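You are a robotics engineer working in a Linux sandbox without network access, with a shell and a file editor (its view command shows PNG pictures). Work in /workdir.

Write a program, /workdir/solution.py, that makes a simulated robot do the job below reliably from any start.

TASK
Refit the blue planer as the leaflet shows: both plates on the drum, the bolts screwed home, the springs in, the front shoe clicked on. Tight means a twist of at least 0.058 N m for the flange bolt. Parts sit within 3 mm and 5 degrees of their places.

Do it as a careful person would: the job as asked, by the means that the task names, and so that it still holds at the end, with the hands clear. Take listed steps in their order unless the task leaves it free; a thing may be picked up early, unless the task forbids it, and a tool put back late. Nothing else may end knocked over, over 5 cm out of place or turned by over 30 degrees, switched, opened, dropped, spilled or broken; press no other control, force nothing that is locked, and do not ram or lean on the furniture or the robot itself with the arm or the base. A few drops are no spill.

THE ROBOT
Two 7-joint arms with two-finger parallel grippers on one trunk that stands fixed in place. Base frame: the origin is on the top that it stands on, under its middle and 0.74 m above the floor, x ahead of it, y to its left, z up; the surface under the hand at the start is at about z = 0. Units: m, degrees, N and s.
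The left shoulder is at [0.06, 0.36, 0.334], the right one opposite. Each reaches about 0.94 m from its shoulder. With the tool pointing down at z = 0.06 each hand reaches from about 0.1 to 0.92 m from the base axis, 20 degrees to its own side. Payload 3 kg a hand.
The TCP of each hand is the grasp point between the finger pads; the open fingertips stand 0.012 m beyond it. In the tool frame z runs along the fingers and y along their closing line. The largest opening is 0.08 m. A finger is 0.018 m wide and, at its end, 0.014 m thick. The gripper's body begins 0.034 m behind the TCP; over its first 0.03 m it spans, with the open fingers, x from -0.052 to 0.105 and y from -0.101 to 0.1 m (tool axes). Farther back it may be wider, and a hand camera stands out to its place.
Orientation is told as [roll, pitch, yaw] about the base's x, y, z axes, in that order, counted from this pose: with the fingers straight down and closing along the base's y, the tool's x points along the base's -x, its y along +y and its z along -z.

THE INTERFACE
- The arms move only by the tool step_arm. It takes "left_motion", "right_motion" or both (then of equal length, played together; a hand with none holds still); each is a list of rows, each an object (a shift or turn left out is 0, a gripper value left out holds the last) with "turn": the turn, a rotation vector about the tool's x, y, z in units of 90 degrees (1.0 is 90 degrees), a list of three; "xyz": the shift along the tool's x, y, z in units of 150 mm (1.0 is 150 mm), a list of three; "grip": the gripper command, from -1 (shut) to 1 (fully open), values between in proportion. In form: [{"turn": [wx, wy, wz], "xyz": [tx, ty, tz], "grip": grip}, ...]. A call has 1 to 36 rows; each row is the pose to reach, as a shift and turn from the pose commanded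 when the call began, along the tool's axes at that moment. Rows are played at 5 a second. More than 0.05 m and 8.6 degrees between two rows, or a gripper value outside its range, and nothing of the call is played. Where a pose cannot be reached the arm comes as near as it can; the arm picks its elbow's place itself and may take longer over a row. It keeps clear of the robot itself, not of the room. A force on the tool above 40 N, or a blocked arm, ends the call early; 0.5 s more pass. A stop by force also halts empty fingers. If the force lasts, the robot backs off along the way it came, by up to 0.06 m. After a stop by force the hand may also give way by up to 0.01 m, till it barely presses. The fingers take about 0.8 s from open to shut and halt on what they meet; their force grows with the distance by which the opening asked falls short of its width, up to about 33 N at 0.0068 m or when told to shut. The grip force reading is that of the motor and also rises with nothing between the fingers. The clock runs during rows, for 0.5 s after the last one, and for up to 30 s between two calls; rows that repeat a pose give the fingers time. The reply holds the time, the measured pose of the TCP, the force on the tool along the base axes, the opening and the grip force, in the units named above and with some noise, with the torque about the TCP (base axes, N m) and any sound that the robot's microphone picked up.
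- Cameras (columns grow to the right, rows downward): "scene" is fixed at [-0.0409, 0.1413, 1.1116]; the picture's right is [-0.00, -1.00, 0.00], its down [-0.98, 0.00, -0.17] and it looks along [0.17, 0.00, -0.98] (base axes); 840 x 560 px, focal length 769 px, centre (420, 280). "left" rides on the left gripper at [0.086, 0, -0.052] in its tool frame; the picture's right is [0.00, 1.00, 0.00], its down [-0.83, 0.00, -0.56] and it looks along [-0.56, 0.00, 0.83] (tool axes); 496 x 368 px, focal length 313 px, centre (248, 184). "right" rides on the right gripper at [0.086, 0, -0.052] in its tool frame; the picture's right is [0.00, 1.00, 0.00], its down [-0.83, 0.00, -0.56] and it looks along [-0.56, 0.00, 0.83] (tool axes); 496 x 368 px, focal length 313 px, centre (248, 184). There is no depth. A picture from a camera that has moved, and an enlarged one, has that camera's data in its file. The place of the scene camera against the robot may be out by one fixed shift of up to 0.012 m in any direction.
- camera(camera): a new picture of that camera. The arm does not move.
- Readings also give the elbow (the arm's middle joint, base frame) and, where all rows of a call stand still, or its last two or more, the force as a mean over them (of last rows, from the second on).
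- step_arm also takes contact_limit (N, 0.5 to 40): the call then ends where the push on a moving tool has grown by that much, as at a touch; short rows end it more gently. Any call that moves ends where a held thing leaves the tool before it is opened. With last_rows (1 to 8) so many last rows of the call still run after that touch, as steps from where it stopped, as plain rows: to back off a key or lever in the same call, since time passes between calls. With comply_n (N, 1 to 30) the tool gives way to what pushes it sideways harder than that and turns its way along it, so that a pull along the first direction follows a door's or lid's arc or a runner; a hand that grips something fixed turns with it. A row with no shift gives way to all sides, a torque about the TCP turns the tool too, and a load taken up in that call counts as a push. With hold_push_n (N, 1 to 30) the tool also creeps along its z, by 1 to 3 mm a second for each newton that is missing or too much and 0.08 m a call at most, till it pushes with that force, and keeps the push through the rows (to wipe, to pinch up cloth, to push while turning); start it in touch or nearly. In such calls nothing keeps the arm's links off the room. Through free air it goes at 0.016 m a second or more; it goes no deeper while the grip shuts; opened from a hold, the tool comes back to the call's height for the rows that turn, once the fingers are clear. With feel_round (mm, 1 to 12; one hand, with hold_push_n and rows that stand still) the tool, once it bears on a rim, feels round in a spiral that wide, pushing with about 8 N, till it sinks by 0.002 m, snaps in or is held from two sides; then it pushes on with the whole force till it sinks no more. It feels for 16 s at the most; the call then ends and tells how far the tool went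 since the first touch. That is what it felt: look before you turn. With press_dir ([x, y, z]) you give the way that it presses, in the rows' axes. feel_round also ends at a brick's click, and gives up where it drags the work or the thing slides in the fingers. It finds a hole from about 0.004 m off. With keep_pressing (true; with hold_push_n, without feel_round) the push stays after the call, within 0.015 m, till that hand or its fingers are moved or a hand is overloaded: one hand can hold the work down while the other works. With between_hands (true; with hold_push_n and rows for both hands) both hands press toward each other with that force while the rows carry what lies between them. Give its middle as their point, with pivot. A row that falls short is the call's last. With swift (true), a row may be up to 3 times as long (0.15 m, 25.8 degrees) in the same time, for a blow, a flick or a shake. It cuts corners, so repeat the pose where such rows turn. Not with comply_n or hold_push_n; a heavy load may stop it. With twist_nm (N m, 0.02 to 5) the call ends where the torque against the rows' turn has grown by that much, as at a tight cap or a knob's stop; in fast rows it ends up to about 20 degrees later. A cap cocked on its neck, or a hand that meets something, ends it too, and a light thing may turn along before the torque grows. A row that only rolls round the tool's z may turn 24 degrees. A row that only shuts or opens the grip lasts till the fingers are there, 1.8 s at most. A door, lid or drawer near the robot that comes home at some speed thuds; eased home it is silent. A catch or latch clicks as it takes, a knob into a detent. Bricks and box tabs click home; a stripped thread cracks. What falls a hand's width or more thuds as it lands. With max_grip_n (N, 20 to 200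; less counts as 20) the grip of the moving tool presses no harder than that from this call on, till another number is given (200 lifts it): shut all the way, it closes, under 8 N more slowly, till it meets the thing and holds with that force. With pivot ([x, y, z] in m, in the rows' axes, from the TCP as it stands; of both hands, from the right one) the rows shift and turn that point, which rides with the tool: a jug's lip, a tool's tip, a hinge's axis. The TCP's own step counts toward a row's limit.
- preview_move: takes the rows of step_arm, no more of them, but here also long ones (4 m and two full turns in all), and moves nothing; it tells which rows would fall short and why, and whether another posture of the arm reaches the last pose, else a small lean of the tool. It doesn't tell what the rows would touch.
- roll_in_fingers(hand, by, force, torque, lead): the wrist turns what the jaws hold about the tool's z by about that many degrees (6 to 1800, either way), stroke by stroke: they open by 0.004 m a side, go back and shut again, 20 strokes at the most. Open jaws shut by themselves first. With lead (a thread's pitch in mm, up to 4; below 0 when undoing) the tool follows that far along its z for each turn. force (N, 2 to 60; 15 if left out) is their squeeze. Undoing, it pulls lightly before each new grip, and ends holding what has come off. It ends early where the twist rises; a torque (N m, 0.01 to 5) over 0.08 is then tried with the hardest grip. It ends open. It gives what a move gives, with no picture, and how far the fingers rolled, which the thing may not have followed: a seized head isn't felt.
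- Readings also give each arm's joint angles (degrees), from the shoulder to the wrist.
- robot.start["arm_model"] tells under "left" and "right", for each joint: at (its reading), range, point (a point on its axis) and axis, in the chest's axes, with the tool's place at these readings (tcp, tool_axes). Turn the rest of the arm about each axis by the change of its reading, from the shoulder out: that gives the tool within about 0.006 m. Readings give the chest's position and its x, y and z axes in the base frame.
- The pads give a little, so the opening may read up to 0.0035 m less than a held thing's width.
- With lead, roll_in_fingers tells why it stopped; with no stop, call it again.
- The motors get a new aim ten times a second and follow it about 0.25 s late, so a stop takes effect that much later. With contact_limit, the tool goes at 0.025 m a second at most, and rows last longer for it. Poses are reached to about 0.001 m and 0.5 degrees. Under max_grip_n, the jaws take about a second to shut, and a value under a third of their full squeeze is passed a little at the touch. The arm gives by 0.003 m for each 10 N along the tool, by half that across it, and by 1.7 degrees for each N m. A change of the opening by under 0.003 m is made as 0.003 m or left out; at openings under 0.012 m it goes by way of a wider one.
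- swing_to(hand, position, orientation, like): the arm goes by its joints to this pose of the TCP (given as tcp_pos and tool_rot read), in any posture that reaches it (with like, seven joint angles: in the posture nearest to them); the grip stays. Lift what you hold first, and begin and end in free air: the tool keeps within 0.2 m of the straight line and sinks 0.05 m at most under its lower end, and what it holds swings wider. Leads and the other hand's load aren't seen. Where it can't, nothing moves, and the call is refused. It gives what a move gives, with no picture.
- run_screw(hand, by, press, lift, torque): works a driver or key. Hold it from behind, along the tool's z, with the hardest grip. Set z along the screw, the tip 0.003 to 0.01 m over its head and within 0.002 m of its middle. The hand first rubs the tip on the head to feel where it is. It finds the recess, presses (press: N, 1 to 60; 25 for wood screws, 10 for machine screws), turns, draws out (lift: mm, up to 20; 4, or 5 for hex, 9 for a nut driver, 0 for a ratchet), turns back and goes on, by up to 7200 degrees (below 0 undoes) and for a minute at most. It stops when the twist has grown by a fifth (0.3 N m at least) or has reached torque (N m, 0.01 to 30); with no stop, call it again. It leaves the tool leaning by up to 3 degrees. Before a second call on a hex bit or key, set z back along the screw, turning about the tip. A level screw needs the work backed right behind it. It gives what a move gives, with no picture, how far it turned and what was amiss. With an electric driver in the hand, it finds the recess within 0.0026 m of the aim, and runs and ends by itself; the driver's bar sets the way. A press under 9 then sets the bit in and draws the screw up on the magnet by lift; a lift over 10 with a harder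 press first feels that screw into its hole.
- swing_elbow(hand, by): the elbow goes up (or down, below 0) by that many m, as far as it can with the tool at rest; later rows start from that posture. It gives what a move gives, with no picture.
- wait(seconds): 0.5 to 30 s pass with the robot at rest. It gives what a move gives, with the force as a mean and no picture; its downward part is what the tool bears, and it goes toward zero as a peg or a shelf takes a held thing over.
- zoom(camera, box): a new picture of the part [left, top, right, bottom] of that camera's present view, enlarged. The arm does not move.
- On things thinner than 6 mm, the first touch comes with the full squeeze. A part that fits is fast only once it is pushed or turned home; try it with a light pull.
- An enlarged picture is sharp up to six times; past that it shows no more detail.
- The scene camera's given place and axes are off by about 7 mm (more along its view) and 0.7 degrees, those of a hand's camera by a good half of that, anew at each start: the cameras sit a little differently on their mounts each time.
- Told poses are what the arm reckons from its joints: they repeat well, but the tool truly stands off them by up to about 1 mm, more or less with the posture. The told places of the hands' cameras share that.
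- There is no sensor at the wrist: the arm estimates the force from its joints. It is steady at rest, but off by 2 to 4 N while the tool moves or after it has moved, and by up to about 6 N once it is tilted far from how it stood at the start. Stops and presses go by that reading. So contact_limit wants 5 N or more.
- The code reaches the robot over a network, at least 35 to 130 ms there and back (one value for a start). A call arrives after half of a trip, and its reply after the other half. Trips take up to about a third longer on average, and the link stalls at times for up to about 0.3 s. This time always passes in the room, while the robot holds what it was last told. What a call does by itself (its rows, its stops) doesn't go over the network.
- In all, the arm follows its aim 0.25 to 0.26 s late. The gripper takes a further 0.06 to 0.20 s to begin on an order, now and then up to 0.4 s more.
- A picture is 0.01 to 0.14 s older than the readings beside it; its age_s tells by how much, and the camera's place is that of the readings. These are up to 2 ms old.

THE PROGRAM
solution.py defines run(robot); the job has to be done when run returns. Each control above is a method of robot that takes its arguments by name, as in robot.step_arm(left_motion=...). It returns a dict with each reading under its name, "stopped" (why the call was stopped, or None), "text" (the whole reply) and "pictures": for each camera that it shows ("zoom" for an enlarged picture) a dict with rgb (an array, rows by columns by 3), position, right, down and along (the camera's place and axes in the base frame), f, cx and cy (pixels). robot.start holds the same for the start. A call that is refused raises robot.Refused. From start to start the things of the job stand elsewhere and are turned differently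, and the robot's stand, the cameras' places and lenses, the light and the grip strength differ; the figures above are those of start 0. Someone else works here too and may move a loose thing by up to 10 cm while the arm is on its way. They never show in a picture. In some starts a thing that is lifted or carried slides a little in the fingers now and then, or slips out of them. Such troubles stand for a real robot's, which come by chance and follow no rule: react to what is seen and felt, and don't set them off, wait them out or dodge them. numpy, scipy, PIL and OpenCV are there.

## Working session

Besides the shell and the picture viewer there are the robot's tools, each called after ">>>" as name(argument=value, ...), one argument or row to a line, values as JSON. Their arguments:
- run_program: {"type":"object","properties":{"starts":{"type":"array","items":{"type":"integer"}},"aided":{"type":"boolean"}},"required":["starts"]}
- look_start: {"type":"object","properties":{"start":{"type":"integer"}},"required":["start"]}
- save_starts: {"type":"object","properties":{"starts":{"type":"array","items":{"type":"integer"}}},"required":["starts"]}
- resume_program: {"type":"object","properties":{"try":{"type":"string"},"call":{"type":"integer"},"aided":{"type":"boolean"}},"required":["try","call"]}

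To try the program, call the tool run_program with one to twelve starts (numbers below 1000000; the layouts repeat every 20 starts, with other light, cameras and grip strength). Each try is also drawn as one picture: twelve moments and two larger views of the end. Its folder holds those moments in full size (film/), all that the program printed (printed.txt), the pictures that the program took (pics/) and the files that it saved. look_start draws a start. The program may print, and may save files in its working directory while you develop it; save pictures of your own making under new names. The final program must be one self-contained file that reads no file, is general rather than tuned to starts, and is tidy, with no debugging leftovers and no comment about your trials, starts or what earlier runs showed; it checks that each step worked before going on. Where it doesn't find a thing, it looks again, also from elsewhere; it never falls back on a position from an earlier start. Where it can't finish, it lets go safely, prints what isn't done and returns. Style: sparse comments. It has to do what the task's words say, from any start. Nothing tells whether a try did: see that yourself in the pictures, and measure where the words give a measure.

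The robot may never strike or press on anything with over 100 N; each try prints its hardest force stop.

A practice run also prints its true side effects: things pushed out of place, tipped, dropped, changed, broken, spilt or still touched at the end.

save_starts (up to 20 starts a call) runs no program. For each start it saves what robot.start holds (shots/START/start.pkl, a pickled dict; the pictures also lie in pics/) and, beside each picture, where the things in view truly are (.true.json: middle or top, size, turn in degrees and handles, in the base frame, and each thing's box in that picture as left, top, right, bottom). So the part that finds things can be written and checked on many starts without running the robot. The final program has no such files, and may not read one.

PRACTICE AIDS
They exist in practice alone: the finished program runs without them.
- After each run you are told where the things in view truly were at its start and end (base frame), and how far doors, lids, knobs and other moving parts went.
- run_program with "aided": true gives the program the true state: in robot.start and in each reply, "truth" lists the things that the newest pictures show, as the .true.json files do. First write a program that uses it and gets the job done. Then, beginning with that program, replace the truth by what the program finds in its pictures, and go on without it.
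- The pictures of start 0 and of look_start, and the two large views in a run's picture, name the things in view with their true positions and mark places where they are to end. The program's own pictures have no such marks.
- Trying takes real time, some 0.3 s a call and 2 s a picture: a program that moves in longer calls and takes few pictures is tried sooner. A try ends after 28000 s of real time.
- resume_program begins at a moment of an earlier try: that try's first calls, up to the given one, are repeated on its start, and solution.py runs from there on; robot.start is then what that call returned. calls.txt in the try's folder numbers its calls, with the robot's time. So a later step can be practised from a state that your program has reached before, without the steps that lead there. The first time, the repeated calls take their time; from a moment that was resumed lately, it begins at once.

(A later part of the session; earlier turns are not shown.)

```bash
cd /workdir && cat src/03_vision.py src/08_search.py
```

```text
# ---------------------------------------------------------------- model fitting

class View:
    """A hand camera's picture, with the camera's told pose and the opening at that moment."""

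    def __init__(self, picture, hand, told, opening):
        self.rgb, self.hand, self.told, self.opening = picture['rgb'], hand, told, opening
        self.f = float(picture['f'])
        self.centre = np.array([picture['cx'], picture['cy']], float) - 0.5
        self.size = np.array(self.rgb.shape[1::-1])
        self.tone = np.log(self.rgb.astype(np.float32) + 20)

    @property
    def tool(self):
        return self.told @ inv(self.hand.told_mount)

    @property
    def camera(self):
        return self.tool @ self.hand.mount

    def project(self, points):
        return self.centre + self.f * points[..., :2] / points[..., 2:].clip(1)

    def pixels(self, points):
        return self.project(carry(inv(self.camera), points))

    def inside(self, uv, margin=3):
        return ((uv > margin) & (uv < self.size - 1 - margin)).all(-1)

    def on_level(self, uv, z):
        ray = self.camera[:3, :3] @ np.r_[(uv - self.centre) / self.f, 1]
        return self.camera[:3, 3] + ray * (z - self.camera[2, 3]) / ray[2]

    @lru_cache(12)
    def tensor(self, blur):
        soft = cv2.GaussianBlur(self.tone, (0, 0), blur)
        gx, gy = (cv2.Sobel(soft, cv2.CV_32F, i, 1 - i, scale=blur / 4) for i in (1, 0))
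        return np.dstack([(gx * gx).sum(2), (gx * gy).sum(2), (gy * gy).sum(2)])

    @lru_cache(20)
    def field(self, blur):
        """Edge directions as doubled angles, of length near 1 on a clear edge."""
        J = self.tensor(blur)
        F = (J[..., 0] - J[..., 2]) + 2j * J[..., 1]
        F = F / (np.abs(F) + 0.08 ** 2)
        F[[0, -1]] = F[:, [0, -1]] = 0
        return F.astype(np.complex64)

    @lru_cache(6)
    def ridges(self, blur):
        return Ridges(self, blur)

    def suited(self, shape, point):
        """The view in which this shape shows best when it is at that point."""
        if not shape.wire:
            return self
        blur = round(0.45 * shape.wire * self.f / carry(inv(self.camera), point)[2] * 2) / 2
        return self.ridges(max(blur, 0.8))

    def sample(self, image, uv):
        u, v = np.moveaxis((uv + 0.5).clip(0, self.size - 1).astype(int), -1, 0)
        return image[v, u]

    def agreement(self, shape, T, shifts, blockers, grain, most=120):
        """How well the outline lies on edges, to within grain mm, for each shift of T in the camera's frame."""
        seen, _, normal, depth = self.edges(shape, T, blockers, framed=False)
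        if len(seen) < 6:
            return np.zeros(len(shifts))
        pick = np.linspace(0, len(seen) - 1, min(most, len(seen))).astype(int)
        blur = 0.9 * 1.5 ** max(0, round(math.log(0.5 * grain * self.f / np.median(depth) / 0.9, 1.5)))
        uv = self.project((carry(T, shape.points[seen[pick]]) + shifts[:, None]).astype(np.float32))
        wanted = (normal[pick, 0] - 1j * normal[pick, 1]) ** 2
        return (self.sample(self.field(blur), uv) @ wanted).real / len(pick)

    def slide(self, shape, T, blockers, reach):
        """The shift across the line of sight, of up to reach mm, that best lays the outline on edges."""
        steps = np.linspace(-reach, reach, 25)
        shifts = box(steps, steps, (0,))
        return shifts[self.agreement(shape, T, shifts, blockers, reach / 12, 240).argmax()]

    def fingers(self, grow=0.6):
        T = inv(self.hand.mount)
        return [(FINGERS[s], T @ at(y=s * self.opening / 2), grow) for s in (-1, 1)]

    def strength(self, uv, normal, offsets, blur):
        """How strongly the picture changes across, and not along, each edge at these offsets."""
        grid = (uv[:, None] + offsets[None, :, None] * normal[:, None]).astype(np.float32)
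        J = cv2.remap(self.tensor(blur), grid[..., 0], grid[..., 1], cv2.INTER_LINEAR)
        c, s = normal[:, :1], normal[:, 1:]
        across = c * c * J[..., 0] + 2 * c * s * J[..., 1] + s * s * J[..., 2]
        return np.sqrt((across - 2.5 * (J[..., 0] + J[..., 2] - across)).clip(0))

    def edges(self, shape, T, blockers, framed=True):
        seen = shape.outline(T, blockers)
        points = carry(T, shape.points[seen])
        uv = self.project(points)
        along = self.project(points + 0.1 * shape.tangents[seen] @ T[:3, :3].T) - uv
        keep = (self.inside(uv) | (not framed)) & (points[:, 2] > 20)
        keep &= np.linalg.norm(along, axis=1) > 0.025 * self.f / points[:, 2].clip(1)
        return seen[keep], uv[keep], unit(along[keep])[:, ::-1] * [1, -1], points[keep, 2]

    def match(self, shape, T, blockers, within):
        """For each visible model point the likeliest edge within so many mm."""
        seen, uv, normal, depth = self.edges(shape, T, blockers)
        if len(seen) < 6:
            return None
        reach = max(2.0, within * self.f / np.median(depth))
        step = max(0.5, reach / 24)
        offsets = np.arange(-math.ceil(reach / step) - 1, math.ceil(reach / step) + 2) * step
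        g = self.strength(uv, normal, offsets, 0.9 if reach < 12 else 1.6)
        mid = g[:, 1:-1]
        worth = mid ** 2 / (mid ** 2 + 0.08 ** 2) * (mid >= g[:, :-2]) * (mid > g[:, 2:])
        best = (worth * np.exp(-1.2 * (offsets[1:-1] / reach) ** 2)).argmax(1)
        row = np.arange(len(best))
        a, b, c = g[row, best], g[row, best + 1], g[row, best + 2]
        shift = offsets[best + 1] + step * (0.5 * (a - c) / np.minimum(a - 2 * b + c, -1e-9)).clip(-1, 1)
        return shape.points[seen], uv + shift[:, None] * normal, normal, worth[row, best], reach

    def support(self, shape, T, blockers=(), slack=1.2, strict=False):
        """The share of the visible outline that lies on an edge; if strict, in the direction where it is least."""
        seen, uv, normal, _ = self.edges(shape, T, blockers)
        if len(seen) < 6:
            return 0.0
        g = self.strength(uv, normal, np.linspace(-slack, slack, 5), 0.9).max(1)
        on = g ** 2 / (g ** 2 + 0.08 ** 2)
        share = np.linalg.eigvals(np.linalg.pinv(normal) @ (normal * on[:, None])).real.min() if strict else on.mean()
        return float(share * min(1, len(seen) / (0.4 * len(shape.outline(T)))))


class Ridges(View):
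    """The same picture, with thin bright lines in the place of edges."""

    def __init__(self, view, blur):
        vars(self).update(vars(view))
        soft = cv2.GaussianBlur(view.tone.mean(2), (0, 0), blur)
        xx, xy, yy = (-cv2.Sobel(soft, cv2.CV_32F, i, 2 - i, scale=blur ** 2 / 4) for i in (2, 1, 0))
        spread = np.hypot(xx - yy, 2 * xy) + 1e-9
        power = (xx + yy + spread).clip(0) ** 2 / spread / 12
        self.lines = np.dstack([spread + xx - yy, 2 * xy, spread - xx + yy]) * power[..., None]

    @lru_cache(8)
    def tensor(self, blur):
        return cv2.GaussianBlur(self.lines, (0, 0), blur)


def refine(terms, sigma, stages, x=None):
    """Fit parameters to edges. A term is (view, shape, parameters -> pose in the camera, blockers)."""
    sigma = np.asarray(sigma, float)
    x = np.zeros(len(sigma)) if x is None else np.array(x, float)
    for within in stages:
        found = [(view, place, view.match(shape, place(x), blockers, within))
                 for view, shape, place, blockers in terms]
        found = [f for f in found if f[2] is not None]

        def misses(x):
            return [((view.project(carry(place(x), m[0])) - m[1]) * m[2]).sum(1) for view, place, m in found]

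        for _ in range(3 if found else 0):
            now = misses(x)
            weight = np.concatenate([m[3] / (1 + (r / max(0.6, m[4] / 5)) ** 2) / max(1.0, m[4] / 4) ** 2
                                     * min(1.0, 120 / len(r)) for r, (_, _, m) in zip(now, found)])
            now = np.concatenate(now)
            J = np.array([np.concatenate(misses(x + d)) - now for d in np.eye(len(x)) * 1e-3]).T * 1e3
            x -= np.linalg.solve(J.T @ (J * weight[:, None]) + np.diag(sigma ** -2.0),
                                 J.T @ (weight * now) + x / sigma ** 2)
    return x


def blockers_in(view, others):
    return view.fingers() + [(shape, inv(view.camera) @ T, grow) for shape, T, grow in others]


def fit(shape, T, views, sigma, stages, others=(), slide=0.0, strict=False):
    """The pose near T whose edges agree best with the views, and how well they do; the first view counts most."""
    terms, x, middle = [], np.zeros(4 + 2 * len(views)), carry(T, shape.corners.mean(0))
    for k, view in enumerate(views):
        view, seen = view.suited(shape, middle), inv(view.camera) @ T
        blockers = blockers_in(view, others)
        shift = view.slide(shape, seen, blockers, slide) if slide else np.zeros(3)
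        if k:
            x[4 + 2 * k:6 + 2 * k] = shift[:2] - view.camera[:3, :2].T @ T[:3, :3] @ x[:3]
        else:
            x[:3] = seen[:3, :3].T @ shift

        def place(x, k=k, seen=seen):
            return at(*x[4 + 2 * k:6 + 2 * k] if k else ()) @ seen @ twist(x)
        terms.append((view, shape, place, blockers))
    x = refine(terms, list(sigma) + [0.15] * (2 * len(views) - 2), stages, x)
    return T @ twist(x), float(np.mean([v.support(shape, place(x), b, strict=strict) for v, _, place, b in terms]))


def polish(kind, T, views, others):
    """A part's pose from a guess that is good to about its grain, and the fit as a share of a passable one."""
    g = kind.grain
    T, _ = fit(kind.shape, T, views, [g, g, g, 2, 2, 3], (0.7 * g, 0.4 * g, 0.25 * g), others, g)
    T, worth = fit(kind.shape, T, views, [g, g, g, 2, 2, 3], (0.25 * g, 0.15 * g), others, 0.7 * g, kind is not SPRING)
    return T, worth / kind.least


def best_of(kind, views, poses, shifts, others):
    """The best pose of a part among these poses, each tried at these shifts."""
    suited, found = [view.suited(kind.shape, poses[0][:3, 3]) for view in views], []
    for T in poses:
        worth = sum(v.agreement(kind.shape, inv(v.camera) @ T, shifts @ v.camera[:3, :3], v.fingers(), kind.grain, 90)
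                    for v in suited)
        worth[carry(T, kind.shape.corners)[:, 2].min() + shifts[:, 2] < BENCH - 1 - kind.grain] = -1
        found.append((worth.max(), at(*shifts[worth.argmax()]) @ T))
    found.sort(key=lambda f: -f[0])
    return max((polish(kind, T, views, others) for _, T in found[:6]), key=lambda f: f[1])


def tumbled(kind, T, views, others):
    """The best pose of a part near T, whichever way it has come to lie."""
    middle = at(*carry(T, kind.middle))
    if kind.round:
        turns = [rz(yaw) @ ry(tilt) @ rz(spin) for tilt in range(0, 181 if kind is BOLT else 91, 15)
                 for yaw in np.linspace(0, 360, max(1, round(24 * math.sin(math.radians(tilt)))), endpoint=False)
                 for spin in ((0, 20, 40) if kind is BOLT else (0, 120, 240))]
    else:
        turns = [inv(middle) @ T @ at(*kind.middle) @ rz(yaw) @ ry(a) @ rx(b)
                 for yaw, a, b in product(range(0, kind.symmetry, 180), span(49, 7), span(84, 12))]
    steps = span(3.1, 1) * kind.grain
    return best_of(kind, views, [middle @ R @ at(*-kind.middle) for R in turns], box(steps, steps, 5 / 3 * steps), others)


def between_fingers(kind, view, held):
    """The pose of a held part. One picture hardly tells depth, so a slide is taken to be along the fingers."""
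    view, shape, g = view.suited(kind.shape, carry(view.tool @ held, kind.middle)), kind.shape, kind.grain
    camera, pad, fingers = inv(view.hand.mount), at(z=8), view.fingers()
    shifts, found = box(span(g, g / 2), (0,), span(3.7, g / 3) + 2.3), []
    price = np.array([0.05, 0, 0.012, 0, 0.008 if kind is SPRING else 0.004, 0])

    def settle(T):
        def place(x):
            return camera @ pad @ twist(x[:5].tolist() + [0]) @ inv(pad) @ T @ rz(x[5])
        x = refine([(view, shape, place, fingers)], [0.15, 0.1, 1, 0.5, 1.5, 3 if kind.round else 0.5],
                   g * np.array([0.7, 0.4, 0.25, 0.15]))
        T = view.hand.mount @ place(x)
        slide = np.r_[carry(T @ inv(held), pad[:3, 3]) - pad[:3, 3], 0, angle(T[:3, 2], held[:3, 2]), 0]
        return view.support(shape, place(x), fingers, 0.8) - price @ abs(slide), T

    for turn, spin in product(span(36, 4), {BOLT: range(-20, 31, 10), SPRING: range(0, 360, 60)}.get(kind, (0,))):
        T = pad @ ry(turn) @ inv(pad) @ held @ rz(spin)
        worth = view.agreement(shape, camera @ T, shifts @ camera[:3, :3].T, fingers, g / 2)
        worth -= abs(shifts) @ price[:3] + abs(turn) * price[4]
        found.append((worth.max(), at(*shifts[worth.argmax()]) @ T))
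    found.sort(key=lambda f: -f[0])
    return max(map(settle, [held] + [T for _, T in found[:4]]), key=lambda f: f[0])[1]


def cover(view, points, grow):
    """A mask of the points' hull, grown by so many mm."""
    mask = np.zeros(view.rgb.shape[:2], np.uint8)
    hull = cv2.convexHull(view.pixels(points).clip(-9000, 9000).astype(np.int32))
    cv2.fillConvexPoly(mask, hull, 1)
    cv2.polylines(mask, [hull], True, 1, 1 + round(2 * grow * view.f / (view.camera[2, 3] - points[:, 2].mean())))
    return mask > 0


def beside_planer(view, margin):
    return ~np.any([cover(view, box(b[:2], b[2:4], (-100, b[4])), margin) for b in FIXTURES if b[4] > -100], axis=0)


def unlike_wood(view):
    """Where a picture of the bench is greyer or yellower than its wood."""
    free = beside_planer(view, 4)
    soft = np.log(cv2.GaussianBlur(view.rgb.astype(np.float32), (0, 0), 1.2) + 3)
    warmth = soft[..., 0] - soft[..., 2]
    warmth -= np.median(warmth[free]) if free.any() else 0
    level = cv2.medianBlur((100 + 1000 * warmth.clip(-0.06, 0.08)).astype(np.uint8), 51) / 1000 - 0.1
    return free & ((warmth < level - 0.1) | (warmth > 0.32))


def patches(view, mask):
    """Middle, length and outline of each patch that is large enough for a part, the largest first."""
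    found = []
    for outline in cv2.findContours(mask.astype(np.uint8), cv2.RETR_EXTERNAL, cv2.CHAIN_APPROX_SIMPLE)[0]:
        outline = cv2.convexHull(outline)[:, 0]
        points = np.array([view.on_level(uv, -135)[:2] for uv in outline], np.float32)
        middle, sides, _ = cv2.minAreaRect(points)
        if max(sides) > 10.5 and min(sides) > 6:
            found.append((np.r_[middle, -135], max(sides), outline))
    return sorted(found, key=lambda f: -f[1])


# ---------------------------------------------------------------- finding the parts

def floors(point, within=0.0):
    """The heights of all that stands under a point."""
    return FIXTURES[outside(point[None], FIXTURES)[:2, 0].max(0) < within, 4]


def settled(kind, T, views):
    """A part that stands about upright is taken as upright; a spring's turns look alike, so the floor sets its height."""
    thing = Thing(kind, T, views)
    if thing.tilt < (8 if kind is SPRING else 2.5):
        T = aligned(T @ at(*kind.middle), 2, UP) @ at(*-kind.middle)
        rises = floors(thing.middle) + kind.height - T[2, 3]
        rises = rises[(rises > -4.5) & (rises < 2)] if kind is SPRING else ()
        thing.pose = at(z=min(rises, default=0)) @ T
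    return thing


def identify(kinds, views, spot, guess, others, bar=1.0):
    """The part that the views show best, if any. A first guess that leaves doubt is tried in all turns."""
    def best():
        return max(found, key=lambda f: f[2])

    def doubt(kind, T, worth):
        return worth < (1.7 if kind is SPRING else 1.2) or Thing(kind, T).tilt > (8 if kind is SPRING else 3)

    found = []
    for kind in kinds:
        found.append((kind, *best_of(kind, views, *guess(kind), others)))
        if kind is SPRING and not doubt(*found[-1]):
            break
    doubtful = sorted(found, key=lambda f: -f[2])[:2] if doubt(*best()) else []
    for centred, (kind, T, _) in product((0, 1), doubtful):
        found.append((kind, *tumbled(kind, at(*centred * (spot - carry(T, kind.middle))) @ T, views, others)))
        if best()[2] > 1.2:
            break
    kind, T, worth = best()
    return settled(kind, T, views) if worth > bar else None


class Scout(Cell):
    """Keeps a list of the parts seen, and of the places not yet searched."""

    def __init__(self, robot):
        super().__init__(robot)
        self.unseen, self.lost_at, self.searches = None, None, 0

    def forget(self):
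        self.things, self.unseen = [thing for thing in self.things if thing.seated], None

    def note(self, thing):
        if thing and all(np.linalg.norm(thing.middle - t.middle) > 8 for t in self.things):
            self.things.append(thing)
            return True
        return False

    def besides(self, thing):
        return [other for other in self.things if other is not thing.real]

    def others(self, but=None):
        return [(STATION, np.eye(4), -1)] + [(t.kind.shape, t.pose, 0) for t in self.things if t is not but]

    def on_bench(self, points):
        blocks = np.vstack([FIXTURES[FIXTURES[:, 4] > -100], KEEP_OUT])
        feet = [(*hand.linkage.points[1, :2], 135) for hand in self.hands.values()] + [(15, 0, 60)]
        local = carry(inv(self.hand.linkage.base), points)
        return ((outside(points, blocks)[:2].max(0).min(1) > 0)
                & np.all([np.hypot(local[:, 0] - x, local[:, 1] - y) > r for x, y, r in feet], axis=0))

    def pair(self, spot, margin):
        """Two views from well apart; other ones after a search that came to nothing."""
        views = [self.view(spot, margin)]
        views.append(self.view(spot, margin, unlike=views))
        with suppress(NoWay):
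            for _ in range(self.searches % 3):
                views.append(self.view(spot, margin, unlike=views))
        return views[-2:]

    def examine(self, eye, spot, length):
        """The part that a patch of this length, seen from the eye, turns out to be."""
        def guess(kind):
            steps = span(max(4 + 2 * kind.grain, length / 2 - kind.radius / 2 - 20 * (length > 40)), kind.grain)
            shifts = box(steps, steps, span(14, kind.grain))
            return [at(*spot) @ R for R in kind.rests], shifts + shifts[:, 2:] * (ray - UP)

        ray, low = (spot - eye) / (spot - eye)[2], floors(spot, 6)
        spot = spot + ray * (max(low[low < -115].max() + 2, -138) - spot[2])
        kinds = (SPRING, BOLT) if length < 40 else (SETTING, CLAMP, SHOE)
        return identify(kinds, self.pair(spot, min(length, 100) / 2 + 11), spot, guess, self.others())

    def scan(self, spot, follow=True):
        """Look at the bench round a spot and examine every patch that no known part explains."""
        view = self.view(spot, 90, 320)
        uv = view.pixels(self.unseen)
        self.unseen = self.unseen[~(view.inside(uv, 30) & view.sample(beside_planer(view, 8), uv))]
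        mask = unlike_wood(view)
        for _ in range(10):
            for thing in self.things:
                mask &= ~cover(view, thing.corners, 3)
            found = [f for f in patches(view, mask) if f[1] < 150 and self.on_bench(f[0][None])[0]]
            if not found:
                return
            middle, length, outline = found[0]
            known = len(self.things)
            with suppress(NoWay):
                if view.inside(outline, 1).all():
                    self.note(self.examine(view.camera[:3, 3], middle, length))
                elif follow:
                    self.scan(middle, False)
            if len(self.things) == known:
                mask &= cv2.fillConvexPoly(np.ones(mask.shape, np.uint8), outline, 0) > 0

    def scan_planer(self, kind, spot):
        """Look for a part that has fallen on the planer round a spot."""
        def guess(_):
            shifts = box(span(40, kind.grain), span(30, kind.grain), (0, 3, 6) if spot[2] < SOLE else (0,))
            return [at(*spot - UP * carry(R, kind.shape.corners)[:, 2].min()) @ R for R in kind.rests], shifts

        self.note(identify([kind], self.pair(spot, 25 + kind.radius), spot, guess, self.others(), 1.2))

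    def seek(self, kind):
        """The loose parts of a kind, searched for outward from their tray or from where one was lost."""
        if self.unseen is None:
            spots = box(range(-313, 300, 30), range(-325, 500, 30), (-140,))
            self.unseen = np.vstack([spots[self.on_bench(spots)], PLANER_SPOTS])
        start, self.lost_at = kind.tray if self.lost_at is None else self.lost_at, None
        while True:
            loose = [thing for thing in self.things if thing.kind is kind and not thing.seated]
            if loose:
                return loose
            if not len(self.unseen):
                self.searches += 1
                raise NoWay(f'no {kind.name} was found')
            nearest = np.linalg.norm(self.unseen - start, axis=1).argmin()
            spot, self.unseen = self.unseen[nearest], np.delete(self.unseen, nearest, 0)
            with suppress(NoWay):
                self.scan(spot) if spot[2] < -100 else self.scan_planer(kind, spot)

    def look_again(self, thing):
        """Make sure from where the hand is that the part has not moved, and sharpen its pose."""
        kind = thing.kind
        view = self.hand.look(thing.corners, 6)
        T, worth = polish(kind, thing.pose, [view], self.others(thing))
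        if worth < 0.75 or gap(T, thing.pose)[0] > 2.5 + kind.grain:
            raise Trouble(f'the {kind.name} is no longer where it was')
        T, _ = polish(kind, thing.pose, [view, *thing.views], self.others(thing))
        thing.pose = settled(kind, T, ()).pose

    def inspect(self, kind, seat):
        """The part that lies on or near this seat, if there is one."""
        def guess(_):
            steps = span(3 * kind.grain, kind.grain)
            turns = {BOLT: range(0, 60, 10), SPRING: range(0, 360, 60)}.get(kind, (0, 4, -4))
            return [seat @ rz(a) for a in turns], box(steps, steps, span(5, kind.grain) + 3)

        views = self.pair(carry(seat, kind.middle / 2), min(kind.radius, 40) + 6)
        return identify([kind], views, seat[:3, 3], guess, self.others(), 1.2)

    def register(self, hidden):
        """Take out what the arm's reckoning is off by in this posture."""
        view = self.hand.look(box((-42, 42), (-70, 50), (0,)))
        others = [(thing.kind.shape, thing.pose, 0.7) for thing in [*self.things, hidden]]
        T, worth = fit(PLANER, np.eye(4), [view], [0.3, 0.3, 0.1, 1e-3, 1e-3, 1e-3], (1.2, 0.7, 0.4), others)
        if worth > 0.3 and np.linalg.norm(T[:3, 3]) < 1.5:
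            self.hand.rebase(T)
```

```bash
cd /workdir && cat src/01_math.py src/02_models.py
```

```text
"""Refit the planer: two plates, three bolts, two springs and the front shoe.

Lengths are in mm, angles in degrees, poses are 4x4 matrices. The planer's frame has its origin
at the drum's middle hole, x along the row of holes and y toward the rear sole.
"""
import math
from contextlib import suppress
from functools import lru_cache
from itertools import accumulate, islice, product

import cv2
import numpy as np
from scipy.optimize import least_squares
from scipy.spatial import ConvexHull
from scipy.spatial.transform import Rotation

UP = np.array([0.0, 0.0, 1.0])


class Trouble(Exception):
    """A step did not work."""


class NoWay(Trouble):
    """The arm cannot get to a pose."""


# ---------------------------------------------------------------- poses

def twist(v):
    T = np.eye(4)
    T[:3, :3] = cv2.Rodrigues(np.radians(np.asarray(v[3:6], float)))[0]
    T[:3, 3] = v[:3]
    return T


def untwist(T):
    return np.r_[T[:3, 3], Rotation.from_matrix(T[:3, :3]).as_rotvec(degrees=True)]


def at(x=0.0, y=0.0, z=0.0):
    return twist([x, y, z, 0, 0, 0])


def rx(a):
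    return twist([0, 0, 0, a, 0, 0])


def ry(a):
    return twist([0, 0, 0, 0, a, 0])


def rz(a):
    return twist([0, 0, 0, 0, 0, a])


def pose(axes, metres):
    T = at(*np.array(metres) * 1000)
    T[:3, :3] = Rotation.from_matrix(np.array(axes).T).as_matrix()
    return T


def inv(T):
    out = np.eye(4)
    out[:3, :3] = T[:3, :3].T
    out[:3, 3] = -T[:3, :3].T @ T[:3, 3]
    return out


def carry(T, points):
    return np.asarray(points, float) @ T[:3, :3].T + T[:3, 3]


def unit(v):
    return v / (np.linalg.norm(v, axis=-1, keepdims=True) + 1e-12)


def angle(a, b):
    return math.degrees(math.acos(np.clip(unit(a) @ unit(b), -1, 1)))


def heading(v):
    return math.degrees(math.atan2(v[1], v[0]))


def gap(A, B):
    v = untwist(inv(A) @ B)
    return np.linalg.norm(v[:3]), np.linalg.norm(v[3:])


def aligned(T, axis, direction):
    """T turned about its own origin by the least that lays one of its axes along a direction."""
    normal = np.cross(T[:3, axis], direction)
    out = twist(np.r_[0, 0, 0, unit(normal) * angle(T[:3, axis], direction)]) @ T
    out[:3, 3] = T[:3, 3]
    return out


def polyline(start, vias, length, turn):
    """Poses from the start through the vias, in steps of at most this length and turn."""
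    path = []
    for A, B in zip([start, *vias], vias):
        v = untwist(inv(A) @ B)
        count = math.ceil(max(np.linalg.norm(v[:3]) / length, np.linalg.norm(v[3:]) / turn, 1e-6))
        path += [A @ twist(v * (i + 1) / count) for i in range(count)]
    return path


def raised(T, height):
    return at(z=max(0.0, height - T[2, 3])) @ T


DOWN = ry(180)


# ---------------------------------------------------------------- shapes

def box(xs, ys, zs):
    return np.array(list(product(xs, ys, zs)), float)


def span(reach, step):
    return np.arange(-(reach // step), reach // step + 1) * step


def lathe(profile, x=0.0, y=0.0, sides=24):
    a = np.arange(sides) * 2 * np.pi / sides
    return np.vstack([np.c_[x + r * np.cos(a), y + r * np.sin(a), np.full(sides, z)] for r, z in profile])


def skin(solids, step):
    """Points about a step apart on the faces of convex solids."""
    points = list(solids)
    for solid in solids:
        for a, b, c in solid[ConvexHull(solid).simplices]:
            count = math.ceil(2 * max(map(np.linalg.norm, (a - b, b - c, c - a))) / step)
            u, v = np.indices((count + 1, count + 1)).reshape(2, -1, 1) / count
            points.append((a + u * (b - a) + v * (c - a))[(u + v).ravel() < 1.001])
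    points = np.vstack(points)
    return points[np.unique((points / step).round(), axis=0, return_index=True)[1]]


class Shape:
    """Convex solids, with rings and lines on their faces; hidden solids only block the view.

    With a wire's radius, the lines are bright wires that run inside the hidden solids.
    """

    def __init__(self, solids, rings=(), hidden=(), lines=(), step=1.5, wire=0.0):
        planes, rows, self.wire = [], [], wire
        for k, solid in enumerate([*solids, *hidden]):
            hull = ConvexHull(solid)
            planes.append(np.unique(hull.equations.round(5), axis=0))
            for i, j in product(range(len(hull.simplices) * (k < len(solids))), range(3)):
                n, m = hull.equations[i, :3], hull.equations[hull.neighbors[i, j], :3]
                if hull.neighbors[i, j] > i and n @ m < 0.9999:
                    rows += self.samples(*solid[np.delete(hull.simplices[i], j)], n, m, step)
        for a, b, *normals in lines:
            rows += self.samples(np.array(a, float), np.array(b, float), normals[0], normals[-1], step)
        for x, y, z, r, side in rings:
            for a in np.linspace(0, 2 * np.pi, max(20, int(12 * r / step)), endpoint=False):
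                c, s = math.cos(a), math.sin(a)
                rows.append([x + r * c, y + r * s, z, -s, c, 0, 0, 0, side, 0, 0, side])
        self.points, self.tangents, self.n, self.m = np.split(np.array(rows).reshape(-1, 12), 4, axis=1)
        self.solids, self.corners = solids, np.vstack([*solids, *hidden] or [self.points])
        self.planes = np.vstack(planes or [(0, 0, 0, 1)]).astype(np.float32)
        self.firsts = np.cumsum([0] + [len(p) for p in planes[:-1]])
        bend = (self.n * self.m).sum(1)
        self.sharp = (bend < 0.82) | (bend > 0.9999)

    @staticmethod
    def samples(a, b, n, m, step):
        count = max(1, round(np.linalg.norm(b - a) / step))
        return [np.r_[a + (b - a) * (i + 0.5) / count, unit(b - a), n, m] for i in range(count)]

    def heights(self, points):
        return self.planes[:, :3] @ points.T.astype(np.float32) + self.planes[:, 3:]

    def distance(self, points):
        return np.maximum.reduceat(self.heights(points), self.firsts).min(0)

    def hides(self, points, eye, grow=-0.15):
        height = self.heights(points)
        rate = self.heights(eye[None]) - height
        t = (grow - height) / np.where(np.abs(rate) < 1e-6, 1e-6, rate)
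        enter = np.maximum.reduceat(np.where(rate <= -1e-6, t, 0), self.firsts)
        leave = np.minimum.reduceat(np.where(rate > -1e-6, t, 1), self.firsts)
        return (enter.clip(0) < leave.clip(None, 1)).any(0)

    def outline(self, T, blockers=()):
        """Visible edge points of the shape at T; T and the blockers' poses are in the camera's frame."""
        eye = inv(T)[:3, 3]
        front = ((eye - self.points) * self.n).sum(1) > 0
        other = ((eye - self.points) * self.m).sum(1) > 0
        seen = np.flatnonzero((front != other) | (front & self.sharp))
        seen = seen[~self.hides(self.points[seen] + 1.3 * self.wire * unit(eye - self.points[seen]), eye)]
        for shape, B, grow in blockers:
            seen = seen[~shape.hides(carry(inv(B) @ T, self.points[seen]), inv(B)[:3, 3], grow)]
        return seen


# ---------------------------------------------------------------- what the things look like

BENCH = -152.0
HOLES = (-27.0, 0.0, 27.0)
POCKETS = ((-22.0, -56.0), (22.0, -56.0))
FRONT, SOLE = -4.7, 13.3

PLANER = Shape(
    [box((-38.9, 38.9), (-84.8, -28.0), (-16, FRONT)), box((-12.2, 12.2), (-27.8, -21.7), (-12, -3.1)),
     box((-40.5, 40.5), (25.9, 191.7), (5.7, SOLE))],
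    [(x, 0, 0, 2.65, 1) for x in HOLES] + [(x, y, FRONT, 7.9, 1) for x, y in POCKETS]
    + [(x, y, SOLE, 6.0, 1) for x in (-22.5, 22.5) for y in (46.1, 161.3)],
    [box((-40, 40), (-20, 20), (-30, 0)), box((-50, -41), (-27, 130), (-60, 4)),
     box((41, 50), (-27, 40), (-60, 4))], step=2.5)


def finger_solids(side):
    stem = np.vstack([box((-9, 9), (8, 16), (-5.85,)), box((-11, 11), (4, 27), (-24, -36))])
    return [solid * [1, side, 1] for solid in (box((-9, 9), (0, 14.2), (-5.85, 12)), stem)]


PAD_LINES = np.array([((8.8, 0.5, -5.85), (8.8, 8.5, -5.85)), ((-8.8, 0.5, -5.85), (-8.8, 7, -5.85)),
                      ((8.8, 9.5, -4.5), (8.8, 9.5, 6.5)), ((8.8, 14.45, -4.5), (8.8, 14.4, 6.5)),
                      ((7.5, 1, 10.32), (7.5, 12, 10.32)), ((8, 0, -5.85), (3, 0, -5.85)),
                      ((-8, 0, -5.85), (-3, 0, -5.85))])
FINGERS = {s: Shape([], hidden=finger_solids(s)) for s in (-1, 1)}
PADS = {s: Shape([], lines=[(a, b, (1, 0, 0)) for a, b in PAD_LINES * [1, s, 1]], step=0.5) for s in (-1, 1)}
MOUNT = at(86.4, 0, -52.1) @ ry(-34.25) @ rz(90)


# What stands round the drum: x from, to, y from, to, and the top.
FIXTURES = np.array([
    (-3000, 3000, -3000, 3000, BENCH),
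    (-164, -100, 95, 277, -146), (-158.5, -106, 114, 156, -128.2), (-165, -101, 182, 194, -132),
    (-165, -101, 234, 246, -132), (-168.5, -97, -133, 3.6, -146), (-166.4, -99, -108.8, -68.8, -119.5),
    (-166, -99, -44.7, -16.6, -142.5), (-84, 84, -101, 225, -133.5), (-57, 57, -73, -39, -23),
    (-38.9, 38.9, -84.8, -28, FRONT), (-41, 41, -28, -20, -3.1), (-41, 41, -20, 26, 0),
    (-40.5, 40.5, 25.9, 191.7, SOLE), (-66.5, -50, -22.5, 116, -3), (-51, -41, -31, 131, 4),
    (41, 51, -23, 42, 4), (41, 75, 42, 125, 4),
    (-25, 25, 190, 228, -10)])
PLANER_SPOTS = np.array([(0, -56, FRONT), (0, 0, 0), (0, 55, SOLE), (0, 110, SOLE), (0, 165, SOLE)])
STATION = Shape([], hidden=[box(b[:2], b[2:4], (b[4] - 30, b[4])) for b in FIXTURES[1:]])


class Kind:
    """A sort of part. Its origin is the middle of its top; it is gripped across y, depth mm deep."""

    def __init__(self, name, shape, symmetry, height, width, depth, grain, least, rests, tray):
        self.name, self.shape, self.symmetry, self.height, self.width = name, shape, symmetry, height, width
        self.depth, self.grain, self.least, self.tray = depth, grain, least, np.array([-133, tray, -140])
        self.middle, self.round = np.array([0, 0, -height / 2]), symmetry < 90
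        self.radius = np.linalg.norm(shape.corners, axis=1).max()
        self.skin = np.vstack([shape.points, shape.corners]) if self.round else skin(shape.solids, grain)
        self.rests = [R @ at(*-self.middle) for R in rests]


def turned(R, stop, step):
    return [rz(a) @ R for a in np.arange(0, stop, step)]


def plate(name, width, height):
    holes = [(x, 0, 3.46) for x in HOLES] + [(x, 7, 2.25) for x in (-13.5, 13.5)]
    shape = Shape([box((-39.55, 39.55), (-width / 2, width / 2), (-height, 0))], [(x, y, 0, r, 1) for x, y, r in holes])
    return Kind(name, shape, 360, height, width, height + 2, 2.5, 0.7, turned(np.eye(4), 360, 5), 185)


def bolt():
    recess = lathe([(3.4, 0)], sides=6)
    shape = Shape([lathe([(5.03, 0), (5.82, -0.62), (5.82, -5.8)], sides=6), lathe([(7, -6.15), (7, -7.03)], sides=20),
                   lathe([(2.95, -7.03), (2.95, -17.6)], sides=16)],
                  lines=[(a, b, UP) for a, b in zip(recess, np.roll(recess, 1, 0))], step=0.7)
    rests = turned(np.eye(4), 60, 10) + turned(ry(180), 60, 15) + [
        T for tilt in (67, 102) for spin in (0, 30) for T in turned(ry(tilt) @ rz(spin), 360, 12)]
    return Kind('bolt', shape, 60, 17.6, 10, 4.7, 1.3, 0.52, rests, 185)


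def spring():
    a = np.radians(np.arange(61) * 30)
    wire = np.c_[6.1 * np.cos(a), -6.1 * np.sin(a), -0.9 - 3.04 * a / 2 / np.pi]
    rods = [np.vstack([carry(aligned(at(*p), 2, b - a), lathe([(0.9, 0)], sides=6)) for p in (a, b)])
            for a, b in zip(wire, wire[1:])]
    shape = Shape([], hidden=rods, lines=[(a, b, UP, -UP) for a, b in zip(wire, wire[1:])], step=1.1, wire=0.9)
    rests = turned(np.eye(4), 360, 60) + turned(ry(90), 180, 9)
    return Kind('spring', shape, 15, 17, 14, 7, 1.0, 0.36, rests, -55)


def shoe():
    shape = Shape([box((-40.45, 40.45), (-29, 29), (-8.3, 0))]
                  + [lathe([(4, -8.3), (4, -29.3), (1.8, -33)], x, sides=12) for x in (-22, 22)],
                  lines=[((x, -29, 0), (x, 29, 0), UP) for x in (-2.2, 2.2)], step=2)
    rests = [T for R in (np.eye(4), rx(180)) for T in turned(R, 180, 7.5)]
    rests += [T for R in (rx(46), ry(56), rx(90), ry(90)) for T in turned(R, 360, 7.5)]
    return Kind('front shoe', shape, 180, 33, 58, 6, 4.0, 0.61, rests, -55)


SETTING, CLAMP = plate('setting plate', 24.1, 2.3), plate('clamp plate', 27.1, 3.5)
PLATES = SETTING, CLAMP
BOLT, SPRING, SHOE = bolt(), spring(), shoe()
STACK = SETTING.height + CLAMP.height
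BOLT_HOME, BOLT_TRAVEL = STACK + 7.03, 4.9
SEATS = ([(SETTING, at(z=SETTING.height)), (CLAMP, at(z=STACK))] + [(BOLT, at(x, 0, BOLT_HOME)) for x in (-27, 27, 0)]
         + [(SPRING, at(x, y, 3.5)) for x, y in POCKETS] + [(SHOE, at(0, -56, 13.5))])


class Thing:
    """A part at a pose; one that is only thought of names the real one."""

    def __init__(self, kind, pose, views=(), real=None):
        self.kind, self.pose, self.views, self.real, self.seated = kind, pose, list(views), real or self, False

    @property
    def middle(self):
        return carry(self.pose, self.kind.middle)

    @property
    def corners(self):
        return carry(self.pose, self.kind.shape.corners)

    @property
    def tilt(self):
        return angle(self.pose[:3, 2], UP)

    @property
    def lying(self):
        return self.kind.round and self.tilt > 40
```

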